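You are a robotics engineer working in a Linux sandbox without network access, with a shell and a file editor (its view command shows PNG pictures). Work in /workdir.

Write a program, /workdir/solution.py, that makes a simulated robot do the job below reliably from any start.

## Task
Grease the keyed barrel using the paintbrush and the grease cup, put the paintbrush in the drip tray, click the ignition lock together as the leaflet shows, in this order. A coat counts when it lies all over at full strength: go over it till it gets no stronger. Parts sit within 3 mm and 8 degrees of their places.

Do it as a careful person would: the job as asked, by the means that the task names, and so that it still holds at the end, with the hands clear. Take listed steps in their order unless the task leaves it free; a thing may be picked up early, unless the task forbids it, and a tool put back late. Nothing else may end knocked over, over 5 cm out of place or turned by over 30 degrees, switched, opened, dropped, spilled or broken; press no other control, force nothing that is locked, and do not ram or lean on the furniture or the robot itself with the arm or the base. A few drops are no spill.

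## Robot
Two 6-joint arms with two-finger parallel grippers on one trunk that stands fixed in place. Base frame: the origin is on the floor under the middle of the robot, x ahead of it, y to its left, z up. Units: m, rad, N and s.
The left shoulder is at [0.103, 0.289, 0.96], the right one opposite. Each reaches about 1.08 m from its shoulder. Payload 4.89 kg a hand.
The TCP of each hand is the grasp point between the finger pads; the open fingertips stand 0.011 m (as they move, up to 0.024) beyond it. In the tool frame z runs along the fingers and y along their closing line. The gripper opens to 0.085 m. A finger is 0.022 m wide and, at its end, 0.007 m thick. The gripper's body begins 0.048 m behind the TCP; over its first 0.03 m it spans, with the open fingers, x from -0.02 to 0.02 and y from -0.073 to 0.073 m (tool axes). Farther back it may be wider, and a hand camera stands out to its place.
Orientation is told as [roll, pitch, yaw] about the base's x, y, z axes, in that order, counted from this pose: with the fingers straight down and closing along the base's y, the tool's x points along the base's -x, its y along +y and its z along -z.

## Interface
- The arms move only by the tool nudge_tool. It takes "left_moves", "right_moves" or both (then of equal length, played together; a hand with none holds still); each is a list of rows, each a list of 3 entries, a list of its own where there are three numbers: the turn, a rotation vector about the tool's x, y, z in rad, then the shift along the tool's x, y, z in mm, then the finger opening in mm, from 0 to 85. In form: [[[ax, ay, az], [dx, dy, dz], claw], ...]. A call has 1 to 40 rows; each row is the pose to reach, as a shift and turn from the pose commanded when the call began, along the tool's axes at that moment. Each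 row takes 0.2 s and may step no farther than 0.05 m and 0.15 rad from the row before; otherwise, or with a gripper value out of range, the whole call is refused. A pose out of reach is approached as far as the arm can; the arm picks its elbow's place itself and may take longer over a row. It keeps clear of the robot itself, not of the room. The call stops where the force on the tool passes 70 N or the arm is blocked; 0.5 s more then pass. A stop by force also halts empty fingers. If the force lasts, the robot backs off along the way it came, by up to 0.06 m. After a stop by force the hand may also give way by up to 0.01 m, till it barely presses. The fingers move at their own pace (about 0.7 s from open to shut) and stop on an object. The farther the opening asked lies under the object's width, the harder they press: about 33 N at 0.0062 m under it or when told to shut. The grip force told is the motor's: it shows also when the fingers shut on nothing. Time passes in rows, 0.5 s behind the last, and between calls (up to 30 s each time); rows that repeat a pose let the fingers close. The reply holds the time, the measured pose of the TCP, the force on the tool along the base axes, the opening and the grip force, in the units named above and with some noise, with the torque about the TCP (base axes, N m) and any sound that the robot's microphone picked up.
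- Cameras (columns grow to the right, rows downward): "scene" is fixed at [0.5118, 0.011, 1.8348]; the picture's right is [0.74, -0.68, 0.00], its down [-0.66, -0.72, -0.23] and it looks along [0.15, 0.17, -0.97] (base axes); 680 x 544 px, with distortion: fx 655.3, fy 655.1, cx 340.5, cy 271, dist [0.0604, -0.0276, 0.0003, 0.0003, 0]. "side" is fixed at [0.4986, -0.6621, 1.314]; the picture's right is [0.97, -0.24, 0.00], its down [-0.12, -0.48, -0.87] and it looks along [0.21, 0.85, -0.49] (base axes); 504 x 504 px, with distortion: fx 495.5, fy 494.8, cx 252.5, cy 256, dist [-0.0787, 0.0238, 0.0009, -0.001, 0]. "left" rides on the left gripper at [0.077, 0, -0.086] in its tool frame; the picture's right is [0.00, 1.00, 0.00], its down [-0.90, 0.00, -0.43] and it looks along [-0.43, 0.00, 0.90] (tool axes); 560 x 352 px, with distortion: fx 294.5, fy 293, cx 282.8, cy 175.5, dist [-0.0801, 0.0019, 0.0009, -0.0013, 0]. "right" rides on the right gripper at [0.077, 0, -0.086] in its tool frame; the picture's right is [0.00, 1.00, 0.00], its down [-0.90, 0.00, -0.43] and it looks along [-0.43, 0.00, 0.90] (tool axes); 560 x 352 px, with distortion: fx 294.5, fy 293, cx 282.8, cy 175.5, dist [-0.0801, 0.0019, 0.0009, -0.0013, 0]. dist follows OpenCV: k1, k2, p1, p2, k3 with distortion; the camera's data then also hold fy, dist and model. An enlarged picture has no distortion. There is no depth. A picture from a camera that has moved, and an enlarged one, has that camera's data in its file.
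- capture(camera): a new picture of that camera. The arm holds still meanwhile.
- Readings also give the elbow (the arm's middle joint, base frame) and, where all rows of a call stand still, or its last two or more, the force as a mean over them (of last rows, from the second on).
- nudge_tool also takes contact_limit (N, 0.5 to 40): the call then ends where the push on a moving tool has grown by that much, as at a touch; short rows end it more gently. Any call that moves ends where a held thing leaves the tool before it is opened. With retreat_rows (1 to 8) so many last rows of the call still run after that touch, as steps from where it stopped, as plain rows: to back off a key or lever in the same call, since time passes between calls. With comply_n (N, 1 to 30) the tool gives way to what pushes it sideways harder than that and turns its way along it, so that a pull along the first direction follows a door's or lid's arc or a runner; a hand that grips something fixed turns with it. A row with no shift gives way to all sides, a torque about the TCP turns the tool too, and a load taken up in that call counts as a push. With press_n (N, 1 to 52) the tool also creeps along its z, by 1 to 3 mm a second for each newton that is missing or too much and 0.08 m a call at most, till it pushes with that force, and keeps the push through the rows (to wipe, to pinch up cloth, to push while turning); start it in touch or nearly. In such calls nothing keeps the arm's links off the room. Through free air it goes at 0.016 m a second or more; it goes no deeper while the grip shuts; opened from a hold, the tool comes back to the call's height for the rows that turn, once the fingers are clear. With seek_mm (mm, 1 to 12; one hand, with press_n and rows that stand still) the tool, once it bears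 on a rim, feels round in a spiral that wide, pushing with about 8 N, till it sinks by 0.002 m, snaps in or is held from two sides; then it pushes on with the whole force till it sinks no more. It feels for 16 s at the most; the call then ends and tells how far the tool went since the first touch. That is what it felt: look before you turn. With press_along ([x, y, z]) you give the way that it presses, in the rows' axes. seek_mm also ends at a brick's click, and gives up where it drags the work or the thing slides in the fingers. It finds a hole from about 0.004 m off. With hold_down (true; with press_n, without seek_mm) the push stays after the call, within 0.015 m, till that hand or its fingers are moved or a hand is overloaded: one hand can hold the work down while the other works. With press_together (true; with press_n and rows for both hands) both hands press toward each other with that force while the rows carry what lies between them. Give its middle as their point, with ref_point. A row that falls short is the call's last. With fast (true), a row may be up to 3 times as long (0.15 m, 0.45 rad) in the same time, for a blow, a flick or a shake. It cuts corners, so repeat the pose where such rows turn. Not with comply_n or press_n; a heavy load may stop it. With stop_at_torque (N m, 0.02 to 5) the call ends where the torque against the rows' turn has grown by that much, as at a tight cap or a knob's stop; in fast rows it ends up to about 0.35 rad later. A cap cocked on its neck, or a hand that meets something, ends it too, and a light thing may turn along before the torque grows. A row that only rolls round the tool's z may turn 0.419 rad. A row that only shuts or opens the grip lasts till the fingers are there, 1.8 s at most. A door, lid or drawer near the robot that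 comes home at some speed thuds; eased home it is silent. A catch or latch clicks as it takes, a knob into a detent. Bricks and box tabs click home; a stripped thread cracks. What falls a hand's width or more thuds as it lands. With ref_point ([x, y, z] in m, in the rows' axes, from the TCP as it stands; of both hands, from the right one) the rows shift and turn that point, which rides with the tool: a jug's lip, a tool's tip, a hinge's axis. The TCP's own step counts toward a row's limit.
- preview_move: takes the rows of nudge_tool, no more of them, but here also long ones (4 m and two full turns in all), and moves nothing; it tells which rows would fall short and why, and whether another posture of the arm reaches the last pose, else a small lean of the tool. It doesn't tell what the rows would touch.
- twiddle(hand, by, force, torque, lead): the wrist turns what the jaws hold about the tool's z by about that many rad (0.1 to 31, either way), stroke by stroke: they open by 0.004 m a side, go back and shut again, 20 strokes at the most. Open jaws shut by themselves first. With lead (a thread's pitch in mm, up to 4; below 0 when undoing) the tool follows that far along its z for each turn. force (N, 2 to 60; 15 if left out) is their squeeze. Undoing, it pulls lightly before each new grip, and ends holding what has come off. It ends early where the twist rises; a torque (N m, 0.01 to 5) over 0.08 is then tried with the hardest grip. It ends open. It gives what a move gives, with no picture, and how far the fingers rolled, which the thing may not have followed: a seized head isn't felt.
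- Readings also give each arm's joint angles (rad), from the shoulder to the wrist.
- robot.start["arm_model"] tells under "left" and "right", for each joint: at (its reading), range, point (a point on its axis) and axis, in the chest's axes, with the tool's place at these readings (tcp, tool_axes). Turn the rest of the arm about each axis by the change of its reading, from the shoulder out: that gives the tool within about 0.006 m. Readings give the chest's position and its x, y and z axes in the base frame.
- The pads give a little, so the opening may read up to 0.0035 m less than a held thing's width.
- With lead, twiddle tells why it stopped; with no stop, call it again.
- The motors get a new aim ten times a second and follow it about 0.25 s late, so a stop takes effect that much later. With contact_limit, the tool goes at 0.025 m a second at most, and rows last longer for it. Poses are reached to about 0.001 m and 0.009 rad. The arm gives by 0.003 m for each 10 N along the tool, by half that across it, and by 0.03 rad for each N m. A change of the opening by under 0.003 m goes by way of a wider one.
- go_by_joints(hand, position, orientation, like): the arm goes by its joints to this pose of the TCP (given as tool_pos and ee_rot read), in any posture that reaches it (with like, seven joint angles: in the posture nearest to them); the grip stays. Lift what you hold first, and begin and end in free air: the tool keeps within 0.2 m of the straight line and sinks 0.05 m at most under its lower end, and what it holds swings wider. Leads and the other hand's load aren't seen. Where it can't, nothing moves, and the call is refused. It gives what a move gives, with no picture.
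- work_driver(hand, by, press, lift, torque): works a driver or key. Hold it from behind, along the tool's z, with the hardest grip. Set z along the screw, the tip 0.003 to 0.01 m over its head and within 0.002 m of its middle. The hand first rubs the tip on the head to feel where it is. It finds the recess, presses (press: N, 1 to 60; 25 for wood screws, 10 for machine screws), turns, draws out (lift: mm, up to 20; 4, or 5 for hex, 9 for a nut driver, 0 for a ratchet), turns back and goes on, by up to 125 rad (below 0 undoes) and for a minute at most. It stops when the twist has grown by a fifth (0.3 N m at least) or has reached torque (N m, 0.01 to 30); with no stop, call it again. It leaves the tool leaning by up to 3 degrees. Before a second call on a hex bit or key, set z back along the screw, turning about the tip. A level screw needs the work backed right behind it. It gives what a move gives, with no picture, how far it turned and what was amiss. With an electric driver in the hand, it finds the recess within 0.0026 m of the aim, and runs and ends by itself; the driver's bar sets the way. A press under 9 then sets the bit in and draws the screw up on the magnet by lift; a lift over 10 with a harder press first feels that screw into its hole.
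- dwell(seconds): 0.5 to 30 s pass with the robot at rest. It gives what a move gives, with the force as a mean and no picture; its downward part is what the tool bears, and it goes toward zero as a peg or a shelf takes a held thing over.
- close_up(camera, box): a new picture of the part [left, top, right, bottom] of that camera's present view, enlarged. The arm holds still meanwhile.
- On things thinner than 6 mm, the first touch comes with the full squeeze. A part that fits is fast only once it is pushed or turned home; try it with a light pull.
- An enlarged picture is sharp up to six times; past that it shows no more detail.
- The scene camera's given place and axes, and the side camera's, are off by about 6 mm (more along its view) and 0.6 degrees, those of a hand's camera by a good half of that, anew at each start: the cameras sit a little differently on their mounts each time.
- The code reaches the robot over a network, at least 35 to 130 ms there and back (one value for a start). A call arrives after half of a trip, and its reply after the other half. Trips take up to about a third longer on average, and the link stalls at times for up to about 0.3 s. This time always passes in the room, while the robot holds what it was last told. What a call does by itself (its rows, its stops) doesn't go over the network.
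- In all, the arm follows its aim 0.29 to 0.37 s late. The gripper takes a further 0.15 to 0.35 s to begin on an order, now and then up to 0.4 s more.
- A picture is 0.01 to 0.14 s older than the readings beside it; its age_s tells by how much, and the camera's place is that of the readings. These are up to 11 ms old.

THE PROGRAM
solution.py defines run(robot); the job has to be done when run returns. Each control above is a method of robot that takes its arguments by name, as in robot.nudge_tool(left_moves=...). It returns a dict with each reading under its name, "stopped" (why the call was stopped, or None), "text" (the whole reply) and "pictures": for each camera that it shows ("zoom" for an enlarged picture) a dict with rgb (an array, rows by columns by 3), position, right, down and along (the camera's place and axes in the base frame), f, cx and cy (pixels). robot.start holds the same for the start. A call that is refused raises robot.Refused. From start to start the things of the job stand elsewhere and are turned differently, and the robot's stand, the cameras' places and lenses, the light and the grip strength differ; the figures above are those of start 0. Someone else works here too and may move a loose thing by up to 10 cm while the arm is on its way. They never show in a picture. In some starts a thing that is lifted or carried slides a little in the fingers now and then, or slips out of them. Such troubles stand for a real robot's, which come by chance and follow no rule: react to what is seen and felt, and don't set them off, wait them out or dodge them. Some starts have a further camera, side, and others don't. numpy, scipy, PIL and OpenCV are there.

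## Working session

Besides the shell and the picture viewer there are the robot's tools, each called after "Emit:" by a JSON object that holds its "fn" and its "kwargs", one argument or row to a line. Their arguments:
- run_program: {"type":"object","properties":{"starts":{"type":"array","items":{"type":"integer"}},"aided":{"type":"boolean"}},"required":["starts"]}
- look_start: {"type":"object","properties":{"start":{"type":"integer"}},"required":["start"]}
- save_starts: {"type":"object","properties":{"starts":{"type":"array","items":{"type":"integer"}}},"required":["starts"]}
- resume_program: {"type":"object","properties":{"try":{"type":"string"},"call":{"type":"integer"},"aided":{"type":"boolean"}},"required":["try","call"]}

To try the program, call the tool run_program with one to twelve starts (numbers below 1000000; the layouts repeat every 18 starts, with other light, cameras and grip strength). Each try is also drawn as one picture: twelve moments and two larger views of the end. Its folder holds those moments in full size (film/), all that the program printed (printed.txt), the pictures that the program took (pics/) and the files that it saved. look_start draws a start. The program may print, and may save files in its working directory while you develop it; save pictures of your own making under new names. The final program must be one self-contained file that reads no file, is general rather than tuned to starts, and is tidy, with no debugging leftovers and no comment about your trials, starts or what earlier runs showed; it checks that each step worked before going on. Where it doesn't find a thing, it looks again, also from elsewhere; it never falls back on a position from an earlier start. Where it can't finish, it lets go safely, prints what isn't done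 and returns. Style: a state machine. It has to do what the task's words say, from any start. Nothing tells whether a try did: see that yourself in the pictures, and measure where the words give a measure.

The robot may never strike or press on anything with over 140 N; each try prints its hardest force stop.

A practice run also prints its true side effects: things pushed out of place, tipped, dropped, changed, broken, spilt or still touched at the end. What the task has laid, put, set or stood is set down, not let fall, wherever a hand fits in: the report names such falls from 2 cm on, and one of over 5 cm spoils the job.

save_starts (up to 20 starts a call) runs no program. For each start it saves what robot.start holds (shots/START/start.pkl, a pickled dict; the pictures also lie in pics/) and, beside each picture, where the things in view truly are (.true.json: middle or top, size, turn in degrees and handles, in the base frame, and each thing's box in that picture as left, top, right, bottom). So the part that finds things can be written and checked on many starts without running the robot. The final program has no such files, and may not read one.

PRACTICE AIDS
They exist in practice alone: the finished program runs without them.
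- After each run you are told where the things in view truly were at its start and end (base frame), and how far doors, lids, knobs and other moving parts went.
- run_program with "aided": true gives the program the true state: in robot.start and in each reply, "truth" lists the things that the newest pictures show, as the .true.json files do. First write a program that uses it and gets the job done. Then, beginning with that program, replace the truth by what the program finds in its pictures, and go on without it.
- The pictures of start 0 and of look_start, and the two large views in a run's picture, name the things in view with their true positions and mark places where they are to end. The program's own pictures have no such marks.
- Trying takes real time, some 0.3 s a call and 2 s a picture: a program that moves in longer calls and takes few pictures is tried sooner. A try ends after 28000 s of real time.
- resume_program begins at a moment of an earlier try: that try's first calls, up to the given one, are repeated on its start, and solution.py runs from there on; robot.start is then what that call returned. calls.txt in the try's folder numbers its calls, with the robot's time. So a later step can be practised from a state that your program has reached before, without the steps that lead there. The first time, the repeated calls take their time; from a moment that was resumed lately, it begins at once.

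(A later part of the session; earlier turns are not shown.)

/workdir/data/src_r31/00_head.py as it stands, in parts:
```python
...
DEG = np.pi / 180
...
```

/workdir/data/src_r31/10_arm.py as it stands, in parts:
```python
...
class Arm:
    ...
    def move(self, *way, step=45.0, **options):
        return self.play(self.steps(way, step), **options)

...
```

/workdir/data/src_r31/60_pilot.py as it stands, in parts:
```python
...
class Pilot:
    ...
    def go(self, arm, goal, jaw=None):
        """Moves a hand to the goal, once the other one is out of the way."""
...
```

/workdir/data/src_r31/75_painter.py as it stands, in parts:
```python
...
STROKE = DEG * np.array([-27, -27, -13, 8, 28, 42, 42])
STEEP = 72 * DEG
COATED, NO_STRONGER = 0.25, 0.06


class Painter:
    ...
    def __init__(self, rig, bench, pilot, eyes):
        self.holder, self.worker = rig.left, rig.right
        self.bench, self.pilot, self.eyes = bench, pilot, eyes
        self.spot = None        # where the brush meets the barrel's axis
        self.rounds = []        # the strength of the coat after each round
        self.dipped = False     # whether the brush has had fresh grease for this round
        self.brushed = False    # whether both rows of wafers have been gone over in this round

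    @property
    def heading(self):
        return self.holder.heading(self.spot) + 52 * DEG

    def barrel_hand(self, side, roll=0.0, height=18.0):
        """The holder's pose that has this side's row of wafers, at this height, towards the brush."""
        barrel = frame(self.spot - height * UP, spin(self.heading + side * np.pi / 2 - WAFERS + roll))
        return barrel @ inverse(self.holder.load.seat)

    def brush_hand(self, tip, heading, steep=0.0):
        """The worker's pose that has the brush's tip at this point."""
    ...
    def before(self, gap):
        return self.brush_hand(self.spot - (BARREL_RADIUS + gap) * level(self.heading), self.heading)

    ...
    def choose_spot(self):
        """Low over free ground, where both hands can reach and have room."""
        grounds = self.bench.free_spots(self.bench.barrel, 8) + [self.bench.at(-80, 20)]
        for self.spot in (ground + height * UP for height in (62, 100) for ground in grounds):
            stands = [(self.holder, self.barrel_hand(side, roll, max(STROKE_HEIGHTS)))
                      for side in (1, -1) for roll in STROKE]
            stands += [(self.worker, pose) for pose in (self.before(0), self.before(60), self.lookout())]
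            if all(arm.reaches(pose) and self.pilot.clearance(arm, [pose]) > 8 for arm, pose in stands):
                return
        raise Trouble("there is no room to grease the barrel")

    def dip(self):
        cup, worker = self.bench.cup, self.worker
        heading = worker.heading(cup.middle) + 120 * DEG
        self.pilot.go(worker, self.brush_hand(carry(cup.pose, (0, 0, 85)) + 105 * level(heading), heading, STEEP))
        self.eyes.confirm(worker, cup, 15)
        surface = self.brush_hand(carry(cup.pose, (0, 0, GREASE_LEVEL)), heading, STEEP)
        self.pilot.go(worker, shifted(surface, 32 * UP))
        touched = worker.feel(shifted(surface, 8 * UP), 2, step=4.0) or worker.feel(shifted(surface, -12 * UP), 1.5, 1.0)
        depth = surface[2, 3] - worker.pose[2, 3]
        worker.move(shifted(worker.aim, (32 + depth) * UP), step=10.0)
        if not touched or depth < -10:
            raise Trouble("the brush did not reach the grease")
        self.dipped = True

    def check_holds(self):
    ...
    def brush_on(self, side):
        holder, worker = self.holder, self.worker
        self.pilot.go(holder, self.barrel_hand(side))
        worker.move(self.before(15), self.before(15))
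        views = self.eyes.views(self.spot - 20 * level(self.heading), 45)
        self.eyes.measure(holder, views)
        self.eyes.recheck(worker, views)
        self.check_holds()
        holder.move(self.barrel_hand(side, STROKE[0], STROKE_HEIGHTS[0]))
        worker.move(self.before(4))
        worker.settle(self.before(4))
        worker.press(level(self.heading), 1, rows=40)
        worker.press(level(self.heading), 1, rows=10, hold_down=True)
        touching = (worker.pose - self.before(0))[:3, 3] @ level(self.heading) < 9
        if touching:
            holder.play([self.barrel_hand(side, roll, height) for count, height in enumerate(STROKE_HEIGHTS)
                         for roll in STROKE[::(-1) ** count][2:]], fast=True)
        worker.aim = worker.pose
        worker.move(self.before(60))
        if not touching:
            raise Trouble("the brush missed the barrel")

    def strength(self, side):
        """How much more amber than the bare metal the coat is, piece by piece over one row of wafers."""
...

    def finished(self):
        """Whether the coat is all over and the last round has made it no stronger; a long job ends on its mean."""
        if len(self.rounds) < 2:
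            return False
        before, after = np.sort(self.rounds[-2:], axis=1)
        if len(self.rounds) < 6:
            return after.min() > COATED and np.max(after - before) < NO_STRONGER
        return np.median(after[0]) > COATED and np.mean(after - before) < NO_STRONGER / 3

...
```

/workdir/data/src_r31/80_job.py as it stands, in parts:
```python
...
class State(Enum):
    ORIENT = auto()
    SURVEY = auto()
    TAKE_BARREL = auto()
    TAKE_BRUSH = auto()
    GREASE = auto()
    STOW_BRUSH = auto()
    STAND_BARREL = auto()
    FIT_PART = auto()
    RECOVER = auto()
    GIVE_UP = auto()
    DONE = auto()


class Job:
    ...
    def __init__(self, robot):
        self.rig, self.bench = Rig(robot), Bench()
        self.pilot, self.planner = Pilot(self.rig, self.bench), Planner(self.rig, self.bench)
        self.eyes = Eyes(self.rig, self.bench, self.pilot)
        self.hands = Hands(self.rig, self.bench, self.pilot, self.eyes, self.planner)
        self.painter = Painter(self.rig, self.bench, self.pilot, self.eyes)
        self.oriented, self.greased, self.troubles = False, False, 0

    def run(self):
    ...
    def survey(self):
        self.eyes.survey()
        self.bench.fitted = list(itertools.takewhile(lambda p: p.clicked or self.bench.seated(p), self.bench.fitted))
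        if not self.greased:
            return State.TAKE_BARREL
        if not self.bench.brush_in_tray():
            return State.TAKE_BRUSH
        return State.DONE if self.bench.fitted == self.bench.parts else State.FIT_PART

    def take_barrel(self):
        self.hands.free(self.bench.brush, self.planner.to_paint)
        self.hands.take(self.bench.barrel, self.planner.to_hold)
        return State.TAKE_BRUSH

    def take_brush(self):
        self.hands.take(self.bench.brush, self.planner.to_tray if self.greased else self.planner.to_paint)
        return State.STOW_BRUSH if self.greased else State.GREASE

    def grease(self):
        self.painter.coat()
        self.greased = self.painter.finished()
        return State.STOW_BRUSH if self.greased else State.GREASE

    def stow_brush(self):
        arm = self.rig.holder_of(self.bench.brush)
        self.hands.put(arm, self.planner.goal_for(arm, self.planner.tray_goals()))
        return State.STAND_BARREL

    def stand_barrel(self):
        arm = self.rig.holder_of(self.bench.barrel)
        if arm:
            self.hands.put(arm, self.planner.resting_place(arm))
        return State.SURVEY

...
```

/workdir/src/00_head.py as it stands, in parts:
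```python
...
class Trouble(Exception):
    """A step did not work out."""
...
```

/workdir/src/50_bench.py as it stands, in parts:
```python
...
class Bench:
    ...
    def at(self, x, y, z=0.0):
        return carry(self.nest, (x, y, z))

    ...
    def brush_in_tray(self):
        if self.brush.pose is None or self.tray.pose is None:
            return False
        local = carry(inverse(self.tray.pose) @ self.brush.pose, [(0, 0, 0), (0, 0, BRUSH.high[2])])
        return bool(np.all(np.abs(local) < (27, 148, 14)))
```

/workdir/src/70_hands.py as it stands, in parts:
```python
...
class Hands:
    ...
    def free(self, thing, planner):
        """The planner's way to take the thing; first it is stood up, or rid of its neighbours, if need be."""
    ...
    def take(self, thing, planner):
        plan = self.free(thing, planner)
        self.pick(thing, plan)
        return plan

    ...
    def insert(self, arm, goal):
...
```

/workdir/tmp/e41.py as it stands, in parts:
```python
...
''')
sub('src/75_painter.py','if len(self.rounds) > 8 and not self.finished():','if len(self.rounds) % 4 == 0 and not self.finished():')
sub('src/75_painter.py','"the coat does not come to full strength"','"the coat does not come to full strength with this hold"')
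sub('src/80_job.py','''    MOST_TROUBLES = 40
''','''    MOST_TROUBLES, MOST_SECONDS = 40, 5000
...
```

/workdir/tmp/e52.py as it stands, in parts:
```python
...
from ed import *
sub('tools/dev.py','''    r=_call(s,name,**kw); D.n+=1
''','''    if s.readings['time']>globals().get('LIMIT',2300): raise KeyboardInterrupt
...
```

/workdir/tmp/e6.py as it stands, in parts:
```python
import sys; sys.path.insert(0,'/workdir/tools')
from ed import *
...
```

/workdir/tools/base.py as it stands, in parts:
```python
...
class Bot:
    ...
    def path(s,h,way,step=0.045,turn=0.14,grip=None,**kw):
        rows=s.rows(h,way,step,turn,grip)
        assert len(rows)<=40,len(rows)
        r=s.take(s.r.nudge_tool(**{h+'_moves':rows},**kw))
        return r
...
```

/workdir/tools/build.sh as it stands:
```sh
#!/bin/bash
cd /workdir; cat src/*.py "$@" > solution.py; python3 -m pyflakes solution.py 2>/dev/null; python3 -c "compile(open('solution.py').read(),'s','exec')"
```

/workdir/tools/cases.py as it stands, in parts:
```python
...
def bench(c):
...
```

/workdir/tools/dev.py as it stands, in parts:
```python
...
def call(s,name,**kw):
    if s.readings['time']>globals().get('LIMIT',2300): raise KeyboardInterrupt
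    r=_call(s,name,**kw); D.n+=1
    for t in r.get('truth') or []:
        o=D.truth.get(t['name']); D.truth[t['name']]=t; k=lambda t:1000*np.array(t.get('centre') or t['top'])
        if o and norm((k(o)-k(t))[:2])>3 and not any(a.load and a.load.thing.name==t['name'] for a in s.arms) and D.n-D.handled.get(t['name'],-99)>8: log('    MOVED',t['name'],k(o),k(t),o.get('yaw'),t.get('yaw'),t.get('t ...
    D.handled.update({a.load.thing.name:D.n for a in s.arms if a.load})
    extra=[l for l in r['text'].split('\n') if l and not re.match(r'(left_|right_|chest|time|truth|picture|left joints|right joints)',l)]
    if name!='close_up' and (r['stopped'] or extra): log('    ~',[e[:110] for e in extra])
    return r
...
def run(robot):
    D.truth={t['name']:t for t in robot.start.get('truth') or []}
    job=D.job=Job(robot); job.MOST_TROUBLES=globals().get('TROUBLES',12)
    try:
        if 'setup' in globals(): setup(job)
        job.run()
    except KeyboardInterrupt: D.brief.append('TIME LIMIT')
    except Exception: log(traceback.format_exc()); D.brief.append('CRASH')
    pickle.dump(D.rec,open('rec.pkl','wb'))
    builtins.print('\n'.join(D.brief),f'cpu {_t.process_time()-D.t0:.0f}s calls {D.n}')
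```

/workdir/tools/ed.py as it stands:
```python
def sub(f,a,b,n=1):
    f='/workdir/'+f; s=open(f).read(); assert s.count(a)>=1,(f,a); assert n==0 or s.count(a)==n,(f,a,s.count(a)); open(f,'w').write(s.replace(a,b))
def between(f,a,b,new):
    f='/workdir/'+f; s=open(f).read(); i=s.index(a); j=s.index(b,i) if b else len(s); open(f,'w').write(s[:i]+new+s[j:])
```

```bash
cd /workdir; for s in 54 56 59 62 64 65 66 68 69 70; do echo == $s; grep -E "trouble|strength|STOW|DONE|job is" data/r31/log$s.txt | cut -c1-110; done
```

```text
== 54
 209.9 #82   trouble: the keyed barrel slipped out of the left hand
 389.5 #157    strength -1 [[65, 55, 42, 42, 45, 59], [57, 47, 38, 39, 42, 51]]
 399.6 #162    strength 1 [[67, 56, 45, 45, 52, 66], [58, 47, 41, 40, 44, 52]]
 502.0 #197    strength 1 [[66, 54, 44, 45, 51, 65], [58, 47, 40, 39, 43, 53]]
 511.7 #202    strength -1 [[63, 56, 42, 43, 45, 59], [56, 47, 38, 39, 41, 51]]
 511.7 #202    512 s  STOW_BRUSH
 914.4 #422  the job is done
== 56
 312.2 #112    strength -1 [[64, 54, 42, 44, 49, 62], [60, 50, 41, 41, 44, 55]]
 321.8 #117    strength 1 [[68, 57, 44, 46, 50, 65], [58, 48, 41, 40, 42, 53]]
 434.4 #155    strength 1 [[68, 58, 44, 46, 50, 65], [58, 49, 42, 41, 42, 53]]
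 444.0 #160    strength -1 [[65, 55, 45, 44, 50, 63], [60, 51, 42, 43, 45, 55]]
 444.0 #160    444 s  STOW_BRUSH
 864.6 #379  the job is done
== 59
 203.0 #76   trouble: the keyed barrel slipped out of the left hand
 504.5 #197    strength -1 [[5, 5, 8, 16, 22, 25], [17, 16, 18, 22, 24, 25]]
 516.3 #202    strength 1 [[71, 60, 41, 20, 3, 3], [62, 51, 35, 20, 10, 8]]
 522.1 #203  trouble: the keyed barrel slipped out of the left hand
 696.8 #279    strength 1 [[70, 59, 49, 48, 53, 67], [65, 53, 45, 43, 47, 57]]
 706.2 #284    strength -1 [[69, 54, 45, 45, 53, 66], [61, 49, 43, 41, 44, 53]]
 809.1 #321    strength -1 [[69, 55, 46, 45, 53, 67], [60, 48, 42, 40, 44, 53]]
 818.7 #326    strength 1 [[69, 59, 46, 45, 48, 64], [61, 49, 41, 40, 43, 52]]
 818.7 #326    819 s  STOW_BRUSH
 896.8 #364  trouble: the switch base is no longer where it was
1340.2 #595  the job is done
== 62
 308.2 #124    strength -1 [[65, 55, 44, 45, 48, 60], [62, 51, 41, 41, 44, 55]]
 317.8 #129    strength 1 [[71, 59, 46, 46, 51, 65], [62, 52, 44, 42, 44, 55]]
 428.1 #167    strength 1 [[70, 57, 45, 46, 51, 64], [63, 53, 44, 43, 45, 56]]
 437.7 #172    strength -1 [[67, 55, 44, 44, 49, 62], [64, 53, 42, 41, 44, 56]]
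 437.7 #172    438 s  STOW_BRUSH
 886.5 #420  the job is done
== 64
 277.7 #100  trouble: the keyed barrel slipped out of the left hand
 513.1 #198    strength -1 [[66, 56, 43, 45, 51, 60], [62, 50, 41, 40, 44, 54]]
 523.2 #203    strength 1 [[65, 57, 43, 44, 46, 58], [59, 49, 39, 39, 40, 51]]
 618.1 #234  trouble: the keyed barrel slipped out of the left hand
 856.3 #332    strength 1 [[68, 57, 43, 44, 48, 59], [57, 47, 39, 38, 39, 49]]
 866.3 #337    strength -1 [[64, 54, 44, 45, 51, 64], [61, 48, 40, 40, 44, 54]]
 866.3 #337    866 s  STOW_BRUSH
1321.3 #576  the job is done
== 65
 449.8 #166    strength -1 [[62, 48, 39, 39, 47, 60], [52, 40, 35, 33, 37, 47]]
 459.4 #171    strength 1 [[63, 51, 40, 40, 45, 58], [55, 43, 35, 35, 39, 49]]
 566.6 #209    strength 1 [[63, 52, 40, 40, 45, 59], [55, 43, 35, 35, 39, 50]]
 576.0 #214    strength -1 [[63, 49, 40, 40, 48, 60], [53, 41, 36, 33, 38, 48]]
 576.0 #214    576 s  STOW_BRUSH
 708.7 #286  trouble: the contact rotor is no longer where it was
1020.1 #459  the job is done
== 66
 308.5 #125    strength -1 [[69, 57, 46, 46, 52, 64], [63, 52, 44, 43, 46, 56]]
 316.1 #127  trouble: the keyed barrel slipped out of the left hand
 406.9 #172  trouble: the keyed barrel slipped out of the left hand
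 501.3 #216    strength -1 [[70, 58, 45, 45, 50, 65], [63, 52, 44, 42, 44, 54]]
 510.7 #221    strength 1 [[67, 56, 45, 44, 51, 64], [63, 51, 43, 42, 47, 57]]
 617.8 #257  trouble: the keyed barrel has swung in the fingers
 726.5 #312  trouble: the keyed barrel slipped out of the left hand
 808.8 #353  trouble: the keyed barrel slipped out of the left hand
 901.0 #397    strength 1 [[69, 57, 44, 46, 52, 65], [61, 50, 42, 42, 45, 54]]
 910.2 #402    strength -1 [[69, 56, 45, 46, 53, 67], [64, 51, 44, 43, 48, 58]]
 910.2 #402    910 s  STOW_BRUSH
1333.4 #647  the job is done
== 68
 292.8 #114  trouble: the keyed barrel slipped out of the left hand
 366.2 #148  trouble: the keyed barrel slipped out of the left hand
 412.9 #169  trouble: the keyed barrel slipped out of the left hand
 533.6 #224  trouble: the keyed barrel slipped out of the left hand
 683.9 #287  trouble: the keyed barrel slipped out of the left hand
 957.8 #407  trouble: the keyed barrel slipped out of the left hand
1021.0 #432  trouble: the keyed barrel is no longer where it was
1301.1 #545    strength -1 [[70, 57, 47, 46, 53, 68], [66, 54, 48, 46, 50, 60]]
1310.6 #550    strength 1 [[67, 57, 43, 43, 47, 63], [62, 52, 42, 43, 44, 55]]
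1380.0 #573  trouble: the keyed barrel slipped out of the left hand
1547.9 #645    strength 1 [[69, 60, 45, 45, 48, 65], [66, 57, 47, 48, 50, 60]]
1557.2 #650    strength -1 [[69, 56, 46, 46, 54, 67], [65, 53, 47, 46, 49, 58]]
1557.2 #650   1557 s  STOW_BRUSH
2069.8 #955  the job is done
== 69
 344.6 #155    strength -1 [[66, 56, 45, 45, 49, 63], [61, 50, 41, 42, 45, 56]]
 353.9 #160    strength 1 [[66, 56, 42, 45, 48, 61], [61, 50, 42, 41, 45, 56]]
 463.8 #200    strength 1 [[63, 52, 41, 45, 47, 59], [59, 50, 40, 40, 42, 53]]
 473.1 #205    strength -1 [[61, 54, 41, 42, 48, 61], [61, 49, 41, 39, 45, 56]]
 473.1 #205    473 s  STOW_BRUSH
 911.2 #463  the job is done
== 70
 346.2 #142    strength -1 [[68, 58, 45, 45, 49, 64], [61, 51, 43, 42, 44, 54]]
 355.6 #147    strength 1 [[66, 56, 44, 45, 50, 62], [61, 49, 42, 40, 45, 55]]
 462.3 #186    strength 1 [[66, 55, 45, 44, 51, 63], [62, 50, 41, 41, 45, 56]]
 472.2 #191    strength -1 [[67, 57, 43, 44, 50, 64], [59, 49, 42, 41, 42, 53]]
 472.2 #191    472 s  STOW_BRUSH
 938.4 #461  the job is done
```

```bash
cd /workdir; export OMP_NUM_THREADS=1; cat > tmp/e7.py <<'E'
import sys; sys.path.insert(0,'/workdir/tools')
from ed import *
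f='src/75_painter.py'
between(f,"        self.rounds = []","\n    @property\n    def heading",'''        self.charge = 0         # how many more passes the grease on the brush is good for
        self.passes = 0         # how many have been begun
        self.hold = None        # the hold on the barrel for which the next two are known
        self.levels = {}        # the strength of the coat on each side
        self.wanting = SIDES    # the sides that are not known to be at full strength
        self.full = None        # the strength of a side that one more pass made no stronger
''')
sub(f,"STEEP = 72 * DEG\n","STEEP = 72 * DEG\nSIDES = (1, -1)\n")
sub(f,"for side in (1, -1) for roll in STROKE]","for side in SIDES for roll in STROKE]")
sub(f,"        self.dipped = True\n","        self.charge = 2\n")
sub(f,'''        self.pilot.go(holder, self.barrel_hand(side))
        worker.move(self.before(15), self.before(15))
''','''        self.pilot.go(holder, self.barrel_hand(side))
        self.pilot.go(worker, self.before(60))
        worker.move(self.before(15), self.before(15))
''')
sub(f,'''        if touching:
''','''        if touching:
            self.charge, self.passes = self.charge - 1, self.passes + 1
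''')
between(f,"    def finished(self):",None,'''    def as_strong(self, coat, other, margin):
        """Whether a coat is all over and nowhere weaker than another; after many passes its mean will do."""
        everywhere = coat.min() > COATED and np.max(other - coat) < margin
        return np.mean(other - coat) < 0.03 and (everywhere or self.passes > 12 and np.median(coat) > COATED)

    def take_stock(self):
        """In a new hold either side may be the one that was in front before, so both are looked at."""
        self.levels = {side: self.strength(side) if self.passes else np.zeros((6, 2)) for side in SIDES}
        self.wanting = [side for side in SIDES if self.full is None or not self.as_strong(self.levels[side], self.full, 0.1)]
        self.hold = self.holder.load

    def coat(self):
        """Goes over the weaker side once more, and sees whether that has made it any stronger."""
        if self.hold is not self.holder.load:
            self.choose_spot()
            self.take_stock()
        if not self.wanting:
            return
        side = min(self.wanting, key=lambda side: self.levels[side].mean())
        if not self.charge:
            self.dip()
        self.brush_on(side)
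        before, self.levels[side] = self.levels[side], self.strength(side)
        if self.as_strong(before, self.levels[side], NO_STRONGER):
            self.full = self.levels[side]
            self.wanting.remove(side)
        if self.wanting and self.passes % 8 == 0:
            raise Trouble("the coat does not come to full strength with this hold")

''')
f='src/80_job.py'
sub(f,"    TAKE_BARREL = auto()\n    TAKE_BRUSH = auto()\n","    TAKE_BRUSH = auto()\n    TAKE_BARREL = auto()\n")
sub(f,'''        if not self.greased:
            return State.TAKE_BARREL
        if not self.bench.brush_in_tray():
''','''        if not self.greased or not self.bench.brush_in_tray():
''')
between(f,"    def take_barrel(self):","    def stow_brush(self):",'''    def take_brush(self):
        if self.greased:
            self.hands.take(self.bench.brush, self.planner.to_tray)
            return State.STOW_BRUSH
        self.hands.free(self.bench.barrel, self.planner.to_hold)
        self.hands.take(self.bench.brush, self.planner.to_paint)
        if not self.painter.charge:
            self.painter.dip()
        return State.TAKE_BARREL

    def take_barrel(self):
        self.hands.take(self.bench.barrel, self.planner.to_hold)
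        return State.GREASE

    def grease(self):
        self.painter.coat()
        return State.STOW_BRUSH if self.greased else State.GREASE

''')
sub(f,"        self.oriented, self.greased, self.troubles = False, False, 0\n",'''        self.oriented, self.troubles = False, 0

    @property
    def greased(self):
        return not self.painter.wanting
''')
E
python tmp/e7.py; sed -n 95,150p src/75_painter.py; cat tools/chaos.py; grep -n "greased" tools/*.py | head
```

```text
        if touching:
            self.charge, self.passes = self.charge - 1, self.passes + 1
            holder.play([self.barrel_hand(side, roll, height) for count, height in enumerate(STROKE_HEIGHTS)
                         for roll in STROKE[::(-1) ** count][2:]], fast=True)
        worker.aim = worker.pose
        worker.move(self.before(60))
        if not touching:
            raise Trouble("the brush missed the barrel")

    def strength(self, side):
        """How much more amber than the bare metal the coat is, piece by piece over one row of wafers."""
        holder, worker = self.holder, self.worker
        self.pilot.go(worker, self.lookout())
        facing = wrap(bearing(self.spot - carry(worker.pose, worker.camera.mount[:3, 3])) - self.heading)
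        self.pilot.go(holder, self.barrel_hand(side, facing))
        self.eyes.measure(holder, self.eyes.views(self.spot + 8 * UP, 36))
        self.check_holds()
        view = worker.camera.look(self.spot, 18)

        def amber(angle, half):
            across, along = np.meshgrid(np.linspace(-half, half, 16), np.linspace(7.6, 26.2, 90))
            points = np.dstack([np.full_like(along, BARREL_RADIUS + 0.2), across, along]) @ spin(angle).T
            rgb = view.colours(carry(holder.carried, points)).reshape(6, 15, 2, 8, 3).mean(axis=(1, 3))
            return (rgb[..., 0] - rgb[..., 2]) / (rgb.mean(axis=-1) + 1)

        row = side * np.pi / 2 + WAFERS
        return amber(row, 2.8) - np.median(amber(row - 58 * DEG, 1.0))

    def as_strong(self, coat, other, margin):
        """Whether a coat is all over and nowhere weaker than another; after many passes its mean will do."""
        everywhere = coat.min() > COATED and np.max(other - coat) < margin
        return np.mean(other - coat) < 0.03 and (everywhere or self.passes > 12 and np.median(coat) > COATED)

    def take_stock(self):
        """In a new hold either side may be the one that was in front before, so both are looked at."""
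        self.levels = {side: self.strength(side) if self.passes else np.zeros((6, 2)) for side in SIDES}
        self.wanting = [side for side in SIDES if self.full is None or not self.as_strong(self.levels[side], self.full, 0.1)]
        self.hold = self.holder.load

    def coat(self):
        """Goes over the weaker side once more, and sees whether that has made it any stronger."""
        if self.hold is not self.holder.load:
            self.choose_spot()
            self.take_stock()
        if not self.wanting:
            return
        side = min(self.wanting, key=lambda side: self.levels[side].mean())
        if not self.charge:
            self.dip()
        self.brush_on(side)
        before, self.levels[side] = self.levels[side], self.strength(side)
        if self.as_strong(before, self.levels[side], NO_STRONGER):
            self.full = self.levels[side]
            self.wanting.remove(side)
        if self.wanting and self.passes % 8 == 0:
            raise Trouble("the coat does not come to full strength with this hold")

TROUBLES=20; LIMIT=1900
def setup(job):
    import os
    seed=int(abs(job.rig.left.pose[:3,3].sum()*1000+job.rig.scene.lens['f']*100))%100000
    rng=np.random.default_rng(seed); log('seed',seed,os.getcwd())
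    job.greased=True
    names=[t.name for t in (job.bench.brush,*job.bench.parts)]
    drop=set(rng.choice(names,3,replace=False)); skip=set(rng.choice(names[4:],1))
    log('chaos drop',drop,'skip',skip)
    _hover=Hands.hover
    def hover(s,arm,goal):
        th=arm.load.thing
        if th.name in drop:
            drop.discard(th.name)
            way=s.pilot.route(arm,shifted(goal@inverse(arm.load.seat),40*UP))
            way=way[:max(2,int(len(way)*rng.uniform(.2,.8)))]
            o=s.rig.other(arm)
            if min(arm.room(p,o) for p in way)<25: s.pilot.make_way(o)
            arm.move(*way)
            if th is not s.bench.brush:
                for _ in range(20):
                    T=shifted(arm.aim,25*UP)@frame(R=turn([0,rng.uniform(-1,1),0]))
                    if arm.reaches(T) and s.pilot.clearance(arm,[T])>8 and -T[2,2]>.5: arm.move(T); break
            log('CHAOS drop',th.name,pd(arm.carried))
            arm.jaw=arm.load.grip.span+6; arm.send([arm.aim]*4); arm.jaw=0; arm.send([arm.aim]*5); arm.send([arm.aim]*3)
            log('CHAOS no drop')
        return _hover(s,arm,goal)
    Hands.hover=hover
    _push=Hands.push_home
    def push(s,arm,goal,hand):
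        if arm.load.thing.name in skip:
            skip.clear(); arm.feel(shifted(hand,-3*UP),2,step=1.0); log('CHAOS skip press',arm.clicked); return True
        return _push(s,arm,goal,hand)
    Hands.push_home=push
tools/chaos.py:7:    job.greased=True
tools/m1.py:4:        job.greased=True; job.bench.brush_in_tray=lambda:True
```

```bash
cd /workdir; export OMP_NUM_THREADS=1; cat > tmp/e8.py <<'E'
import sys; sys.path.insert(0,'/workdir/tools')
from ed import *
f='src/75_painter.py'
between(f,"    def take_stock(self):","        if not self.wanting:",'''    def take_up_place(self):
        """In a new hold it is not known which side of the barrel is which, so both are looked at."""
        self.choose_spot()
        self.pilot.go(self.holder, self.barrel_hand(SIDES[0]))
        self.levels = {side: self.strength(side) if self.passes else np.zeros((6, 2)) for side in SIDES}
        self.wanting = [side for side, level in self.levels.items()
                        if self.full is None or not self.as_strong(level, self.full, 1.7 * NO_STRONGER)]
        self.hold = self.holder.load

    def coat(self):
        """Goes over the weaker side once more, and sees whether that has made it any stronger."""
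        if self.hold is not self.holder.load:
            self.take_up_place()
''')
sub(f,"side for side, level in self.levels.items()","side for side, coat in self.levels.items()")
sub(f,"self.as_strong(level, self.full","self.as_strong(coat, self.full")
sub(f,"            self.full = self.levels[side]\n","            self.full = before\n")
sub('tools/chaos.py',"job.greased=True","job.painter.wanting=[]")
sub('tools/dev.py',"globals().get('LIMIT',2300)","globals().get('LIMIT',3200)")
sub('tools/dev.py',"globals().get('TROUBLES',12)","globals().get('TROUBLES',20)")
E
python tmp/e8.py; tools/build.sh tools/dev.py; (python tmp/t78.py 0 true > tmp/a0.txt &  python tmp/t78.py 1 true > tmp/a1.txt; wait); cat tmp/a0.txt tmp/a1.txt | cut -c1-150
```

```text
64
otor r28/23 45 [ 25.6 -79.4  11.5] old e1 t90 s0.70 | new e1 t90 s0.70 raw0.70 | Tt90 2s
otor r28/24 807 [-26.8 285.1  10.8] old e0 t89 s0.70 | new e0 t89 s0.70 raw0.70 | Tt89 2s
otor r29/39 47 [  16.4 -139.3   10.9] old e1 t91 s0.68 | new e1 t91 s0.68 raw0.68 | Tt90 2s
otor r29/42 46 [ 31.5 -80.   10.8] old e1 t90 s0.71 | new e1 t90 s0.71 raw0.71 | Tt89 2s
otor r29/45 45 [ 20.  -78.1  11.2] old e1 t90 s0.71 | new e1 t90 s0.66 raw0.71 | Tt90 2s
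rrel r30/1 354 [-101.8   35.1   11. ] old e1 t82 s0.52 | new e1 t81 s0.51 raw0.52 | Tt82 7s
sing r30/12 260 [ 82.6 118.9  21.1] old e1 t90 s0.35 | new e1 t90 s0.38 raw0.39 | Tt90 19s
sing r30/13 54 [-66.3   8.   25. ] old e1 t18 s0.75 | new e1 t18 s0.72 raw0.75 | Tt17 5s
 cap r30/13 355 [-58.2 115.3  23.3] old e5 t153 s0.28 | new e2 t90 s0.53 raw0.53 | Tt90 4s
sing r30/17 207 [59.7 -0.9 20.8] old e16 t90 s0.21 | new e1 t118 s0.42 raw0.47 | Tt120 24s
ring r30/2 49 [ 47.7 285.3   8.7] old e1 t28 s0.87 | new e1 t28 s0.87 raw0.87 | Tt29 1s
otor r30/3 47 [  16.2 -139.7   11.3] old e1 t90 s0.69 | new e1 t90 s0.69 raw0.69 | Tt90 2s
base r30/3 138 [-113.3  -68.7   20.9] old e0 t90 s0.64 | new e0 t90 s0.63 raw0.64 | Tt90 18s
rrel r30/3 368 [ 43.6 108.8  15. ] old e1 t94 s0.55 | new e1 t94 s0.55 raw0.55 | Tt94 6s
sing r30/4 296 [111.6  38.3  25. ] old e41 t87 s0.27 | new e2 t117 s0.36 raw0.42 | Tt117 19s
sing r30/4 496 [96.3 46.3 27. ] old e21 t89 s0.29 | new e1 t128 s0.44 raw0.49 | Tt128 16s
otor r30/6 154 [ 0.3  1.1 39.1] old e5 t170 s0.61 | new e1 t45 s0.65 raw0.71 | Tt44 3s
 cap r30/6 355 [-93.   -9.2  10.1] old e1 t162 s0.73 | new e1 t162 s0.70 raw0.73 | Tt162 1s
base r30/7 119 [61.1 51.1 15.2] old e1 t10 s0.69 | new e1 t10 s0.58 raw0.69 | Tt10 5s
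ring r30/7 232 [65.1 28.6 12.2] old e1 t90 s0.65 | new e1 t90 s0.63 raw0.65 | Tt90 4s
otor r30/9 45 [ 20.2 -78.4  10.8] old e0 t91 s0.71 | new e0 t91 s0.67 raw0.71 | Tt90 2s
otor r30/9 193 [-27.   63.7  12.8] old e3 t25 s0.67 | new e3 t25 s0.55 raw0.67 | Tt44 1s
ring r31/56 49 [ 47.6 285.6   8.6] old e2 t28 s0.88 | new e2 t28 s0.87 raw0.88 | Tt29 1s
base r31/57 49 [-177.4 -101.6   12.3] old e1 t0 s0.72 | new e1 t0 s0.71 raw0.72 | Tt0 4s
ring r31/57 61 [-177.4  104.8    3.8] old e1 t1 s0.89 | new e1 t1 s0.89 raw0.89 | Tt0 1s
 cap r31/57 101 [-55.5  22.9  11.6] old e1 t25 s0.88 | new e1 t25 s0.79 raw0.88 | Tt26 1s
ring r31/62 59 [41.8 53.3 10.3] old e1 t30 s0.83 | new e1 t30 s0.80 raw0.83 | Tt29 1s
otor r31/63 45 [ 20.2 -78.2  10.8] old e0 t90 s0.70 | new e0 t90 s0.67 raw0.70 | Tt90 2s
sing r31/63 54 [-182.3  103.8   20.5] old e1 t0 s0.63 | new e1 t0 s0.63 raw0.63 | Tt0 4s
base r31/65 41 [-37.  319.7  12.2] old e1 t0 s0.74 | new e1 t0 s0.74 raw0.74 | Tt0 4s
ring r31/65 49 [-116.5  107.8    3.8] old e1 t1 s0.89 | new e1 t1 s0.90 raw0.90 | Tt0 1s
 cap r31/65 58 [-95.4 189.8  10. ] old e2 t16 s0.84 | new e2 t16 s0.77 raw0.84 | Tt16 1s
64
otor r28/24 46 [ 31.6 -80.2  11.2] old e0 t90 s0.72 | new e0 t90 s0.72 raw0.72 | Tt89 2s
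otor r28/27 45 [ 20.3 -78.4  10.7] old e1 t90 s0.72 | new e1 t90 s0.69 raw0.72 | Tt90 2s
otor r29/39 234 [ 30.4 192.6  19.5] old e1 t90 s0.68 | new e1 t90 s0.68 raw0.68 | Tt90 2s
otor r29/42 373 [-27.9 275.3  11.3] old e1 t90 s0.73 | new e1 t90 s0.73 raw0.73 | Tt90 2s
ring r30/1 169 [63.3 55.3 10.2] old e0 t31 s0.90 | new e0 t31 s0.76 raw0.90 | Tt32 1s
 cap r30/10 58 [ 13.5 -79.2  12. ] old e1 t26 s0.71 | new e1 t26 s0.68 raw0.71 | Tt27 1s
sing r30/12 266 [ 82.8 118.8  20.6] old e0 t90 s0.38 | new e0 t90 s0.36 raw0.37 | Tt90 19s
 cap r30/13 330 [-61.6  -2.    5.4] old e1 t179 s0.78 | new e1 t179 s0.70 raw0.78 | Tt180 2s
 cap r30/13 411 [-57.3 118.6  21.4] old e5 t158 s0.27 | new e4 t139 s0.33 raw0.33 | Tt90 4s
sing r30/17 227 [ 66.8 -30.3  30.9] old e30 t89 s0.24 | new e31 t93 s0.21 raw0.19 | Tt120 26s
 cap r30/2 57 [-149.7  -97.7   11.9] old e0 t28 s0.87 | new e0 t28 s0.85 raw0.87 | Tt28 1s
 cap r30/3 59 [-55.3  23.1  11.4] old e1 t25 s0.88 | new e1 t25 s0.79 raw0.88 | Tt26 1s
otor r30/3 190 [-58.1 130.6  19.4] old e1 t90 s0.67 | new e1 t90 s0.67 raw0.67 | Tt90 2s
rrel r30/3 394 [-34.  105.9  16.2] old e2 t94 s0.55 | new e1 t94 s0.54 raw0.55 | Tt94 6s
sing r30/4 330 [111.4  38.2  24.9] old e58 t76 s0.39 | new e2 t117 s0.35 raw0.42 | Tt117 20s
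otor r30/6 46 [ 31.6 -80.2  10.7] old e1 t90 s0.73 | new e1 t90 s0.73 raw0.73 | Tt89 2s
otor r30/6 183 [ 0.5  1.  38.7] old e3 t170 s0.63 | new e0 t45 s0.67 raw0.71 | Tt44 3s
 cap r30/6 370 [-92.9  -9.2  10.4] old e1 t162 s0.74 | new e1 t162 s0.71 raw0.74 | Tt162 1s
rrel r30/7 156 [11.5 39.6 16.9] old e1 t90 s0.55 | new e1 t90 s0.49 raw0.55 | Tt89 7s
ring r30/7 273 [65.  28.6 12.3] old e1 t90 s0.64 | new e1 t90 s0.63 raw0.65 | Tt90 4s
 cap r30/9 66 [-46.5 254.4   9.9] old e1 t17 s0.76 | new e1 t17 s0.74 raw0.76 | Tt17 1s
otor r30/9 213 [-9.8 60.4 13.7] old e1 t53 s0.75 | new e1 t53 s0.61 raw0.75 | Tt53 3s
 cap r31/56 57 [-149.7  -97.8   12.4] old e0 t28 s0.90 | new e0 t28 s0.88 raw0.90 | Tt28 1s
otor r31/57 57 [  16.3 -139.9   11.4] old e0 t90 s0.69 | new e0 t90 s0.68 raw0.69 | Tt90 2s
sing r31/57 65 [-157.2  223.3   20.6] old e1 t0 s0.61 | new e1 t0 s0.61 raw0.61 | Tt0 4s
otor r31/59 51 [ 25.5 -79.5  10.9] old e1 t91 s0.70 | new e1 t91 s0.70 raw0.70 | Tt90 2s
base r31/63 41 [-134.4  222.8   12.2] old e1 t0 s0.71 | new e1 t0 s0.71 raw0.71 | Tt0 3s
ring r31/63 49 [-86.8 -10.7   3.5] old e0 t0 s0.87 | new e0 t1 s0.87 raw0.87 | Tt0 1s
 cap r31/64 60 [ 13.7 -79.   12.3] old e1 t26 s0.71 | new e1 t26 s0.68 raw0.71 | Tt27 1s
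otor r31/65 45 [133.8 139.5   9.1] old e1 t0 s0.80 | new e1 t0 s0.80 raw0.80 | Tt0 1s
sing r31/65 54 [-77.8 -33.2  21.2] old e1 t0 s0.64 | new e1 t0 s0.62 raw0.64 | Tt0 17s
ring r31/68 53 [ 83.3 223.6   7.7] old e1 t18 s0.84 | new e1 t18 s0.81 raw0.84 | Tt18 1s
```

```bash
cd /workdir; rm -rf data/src_r32; cp -r src data/src_r32; tools/build.sh tools/dev.py
```

```text
(no output)
```

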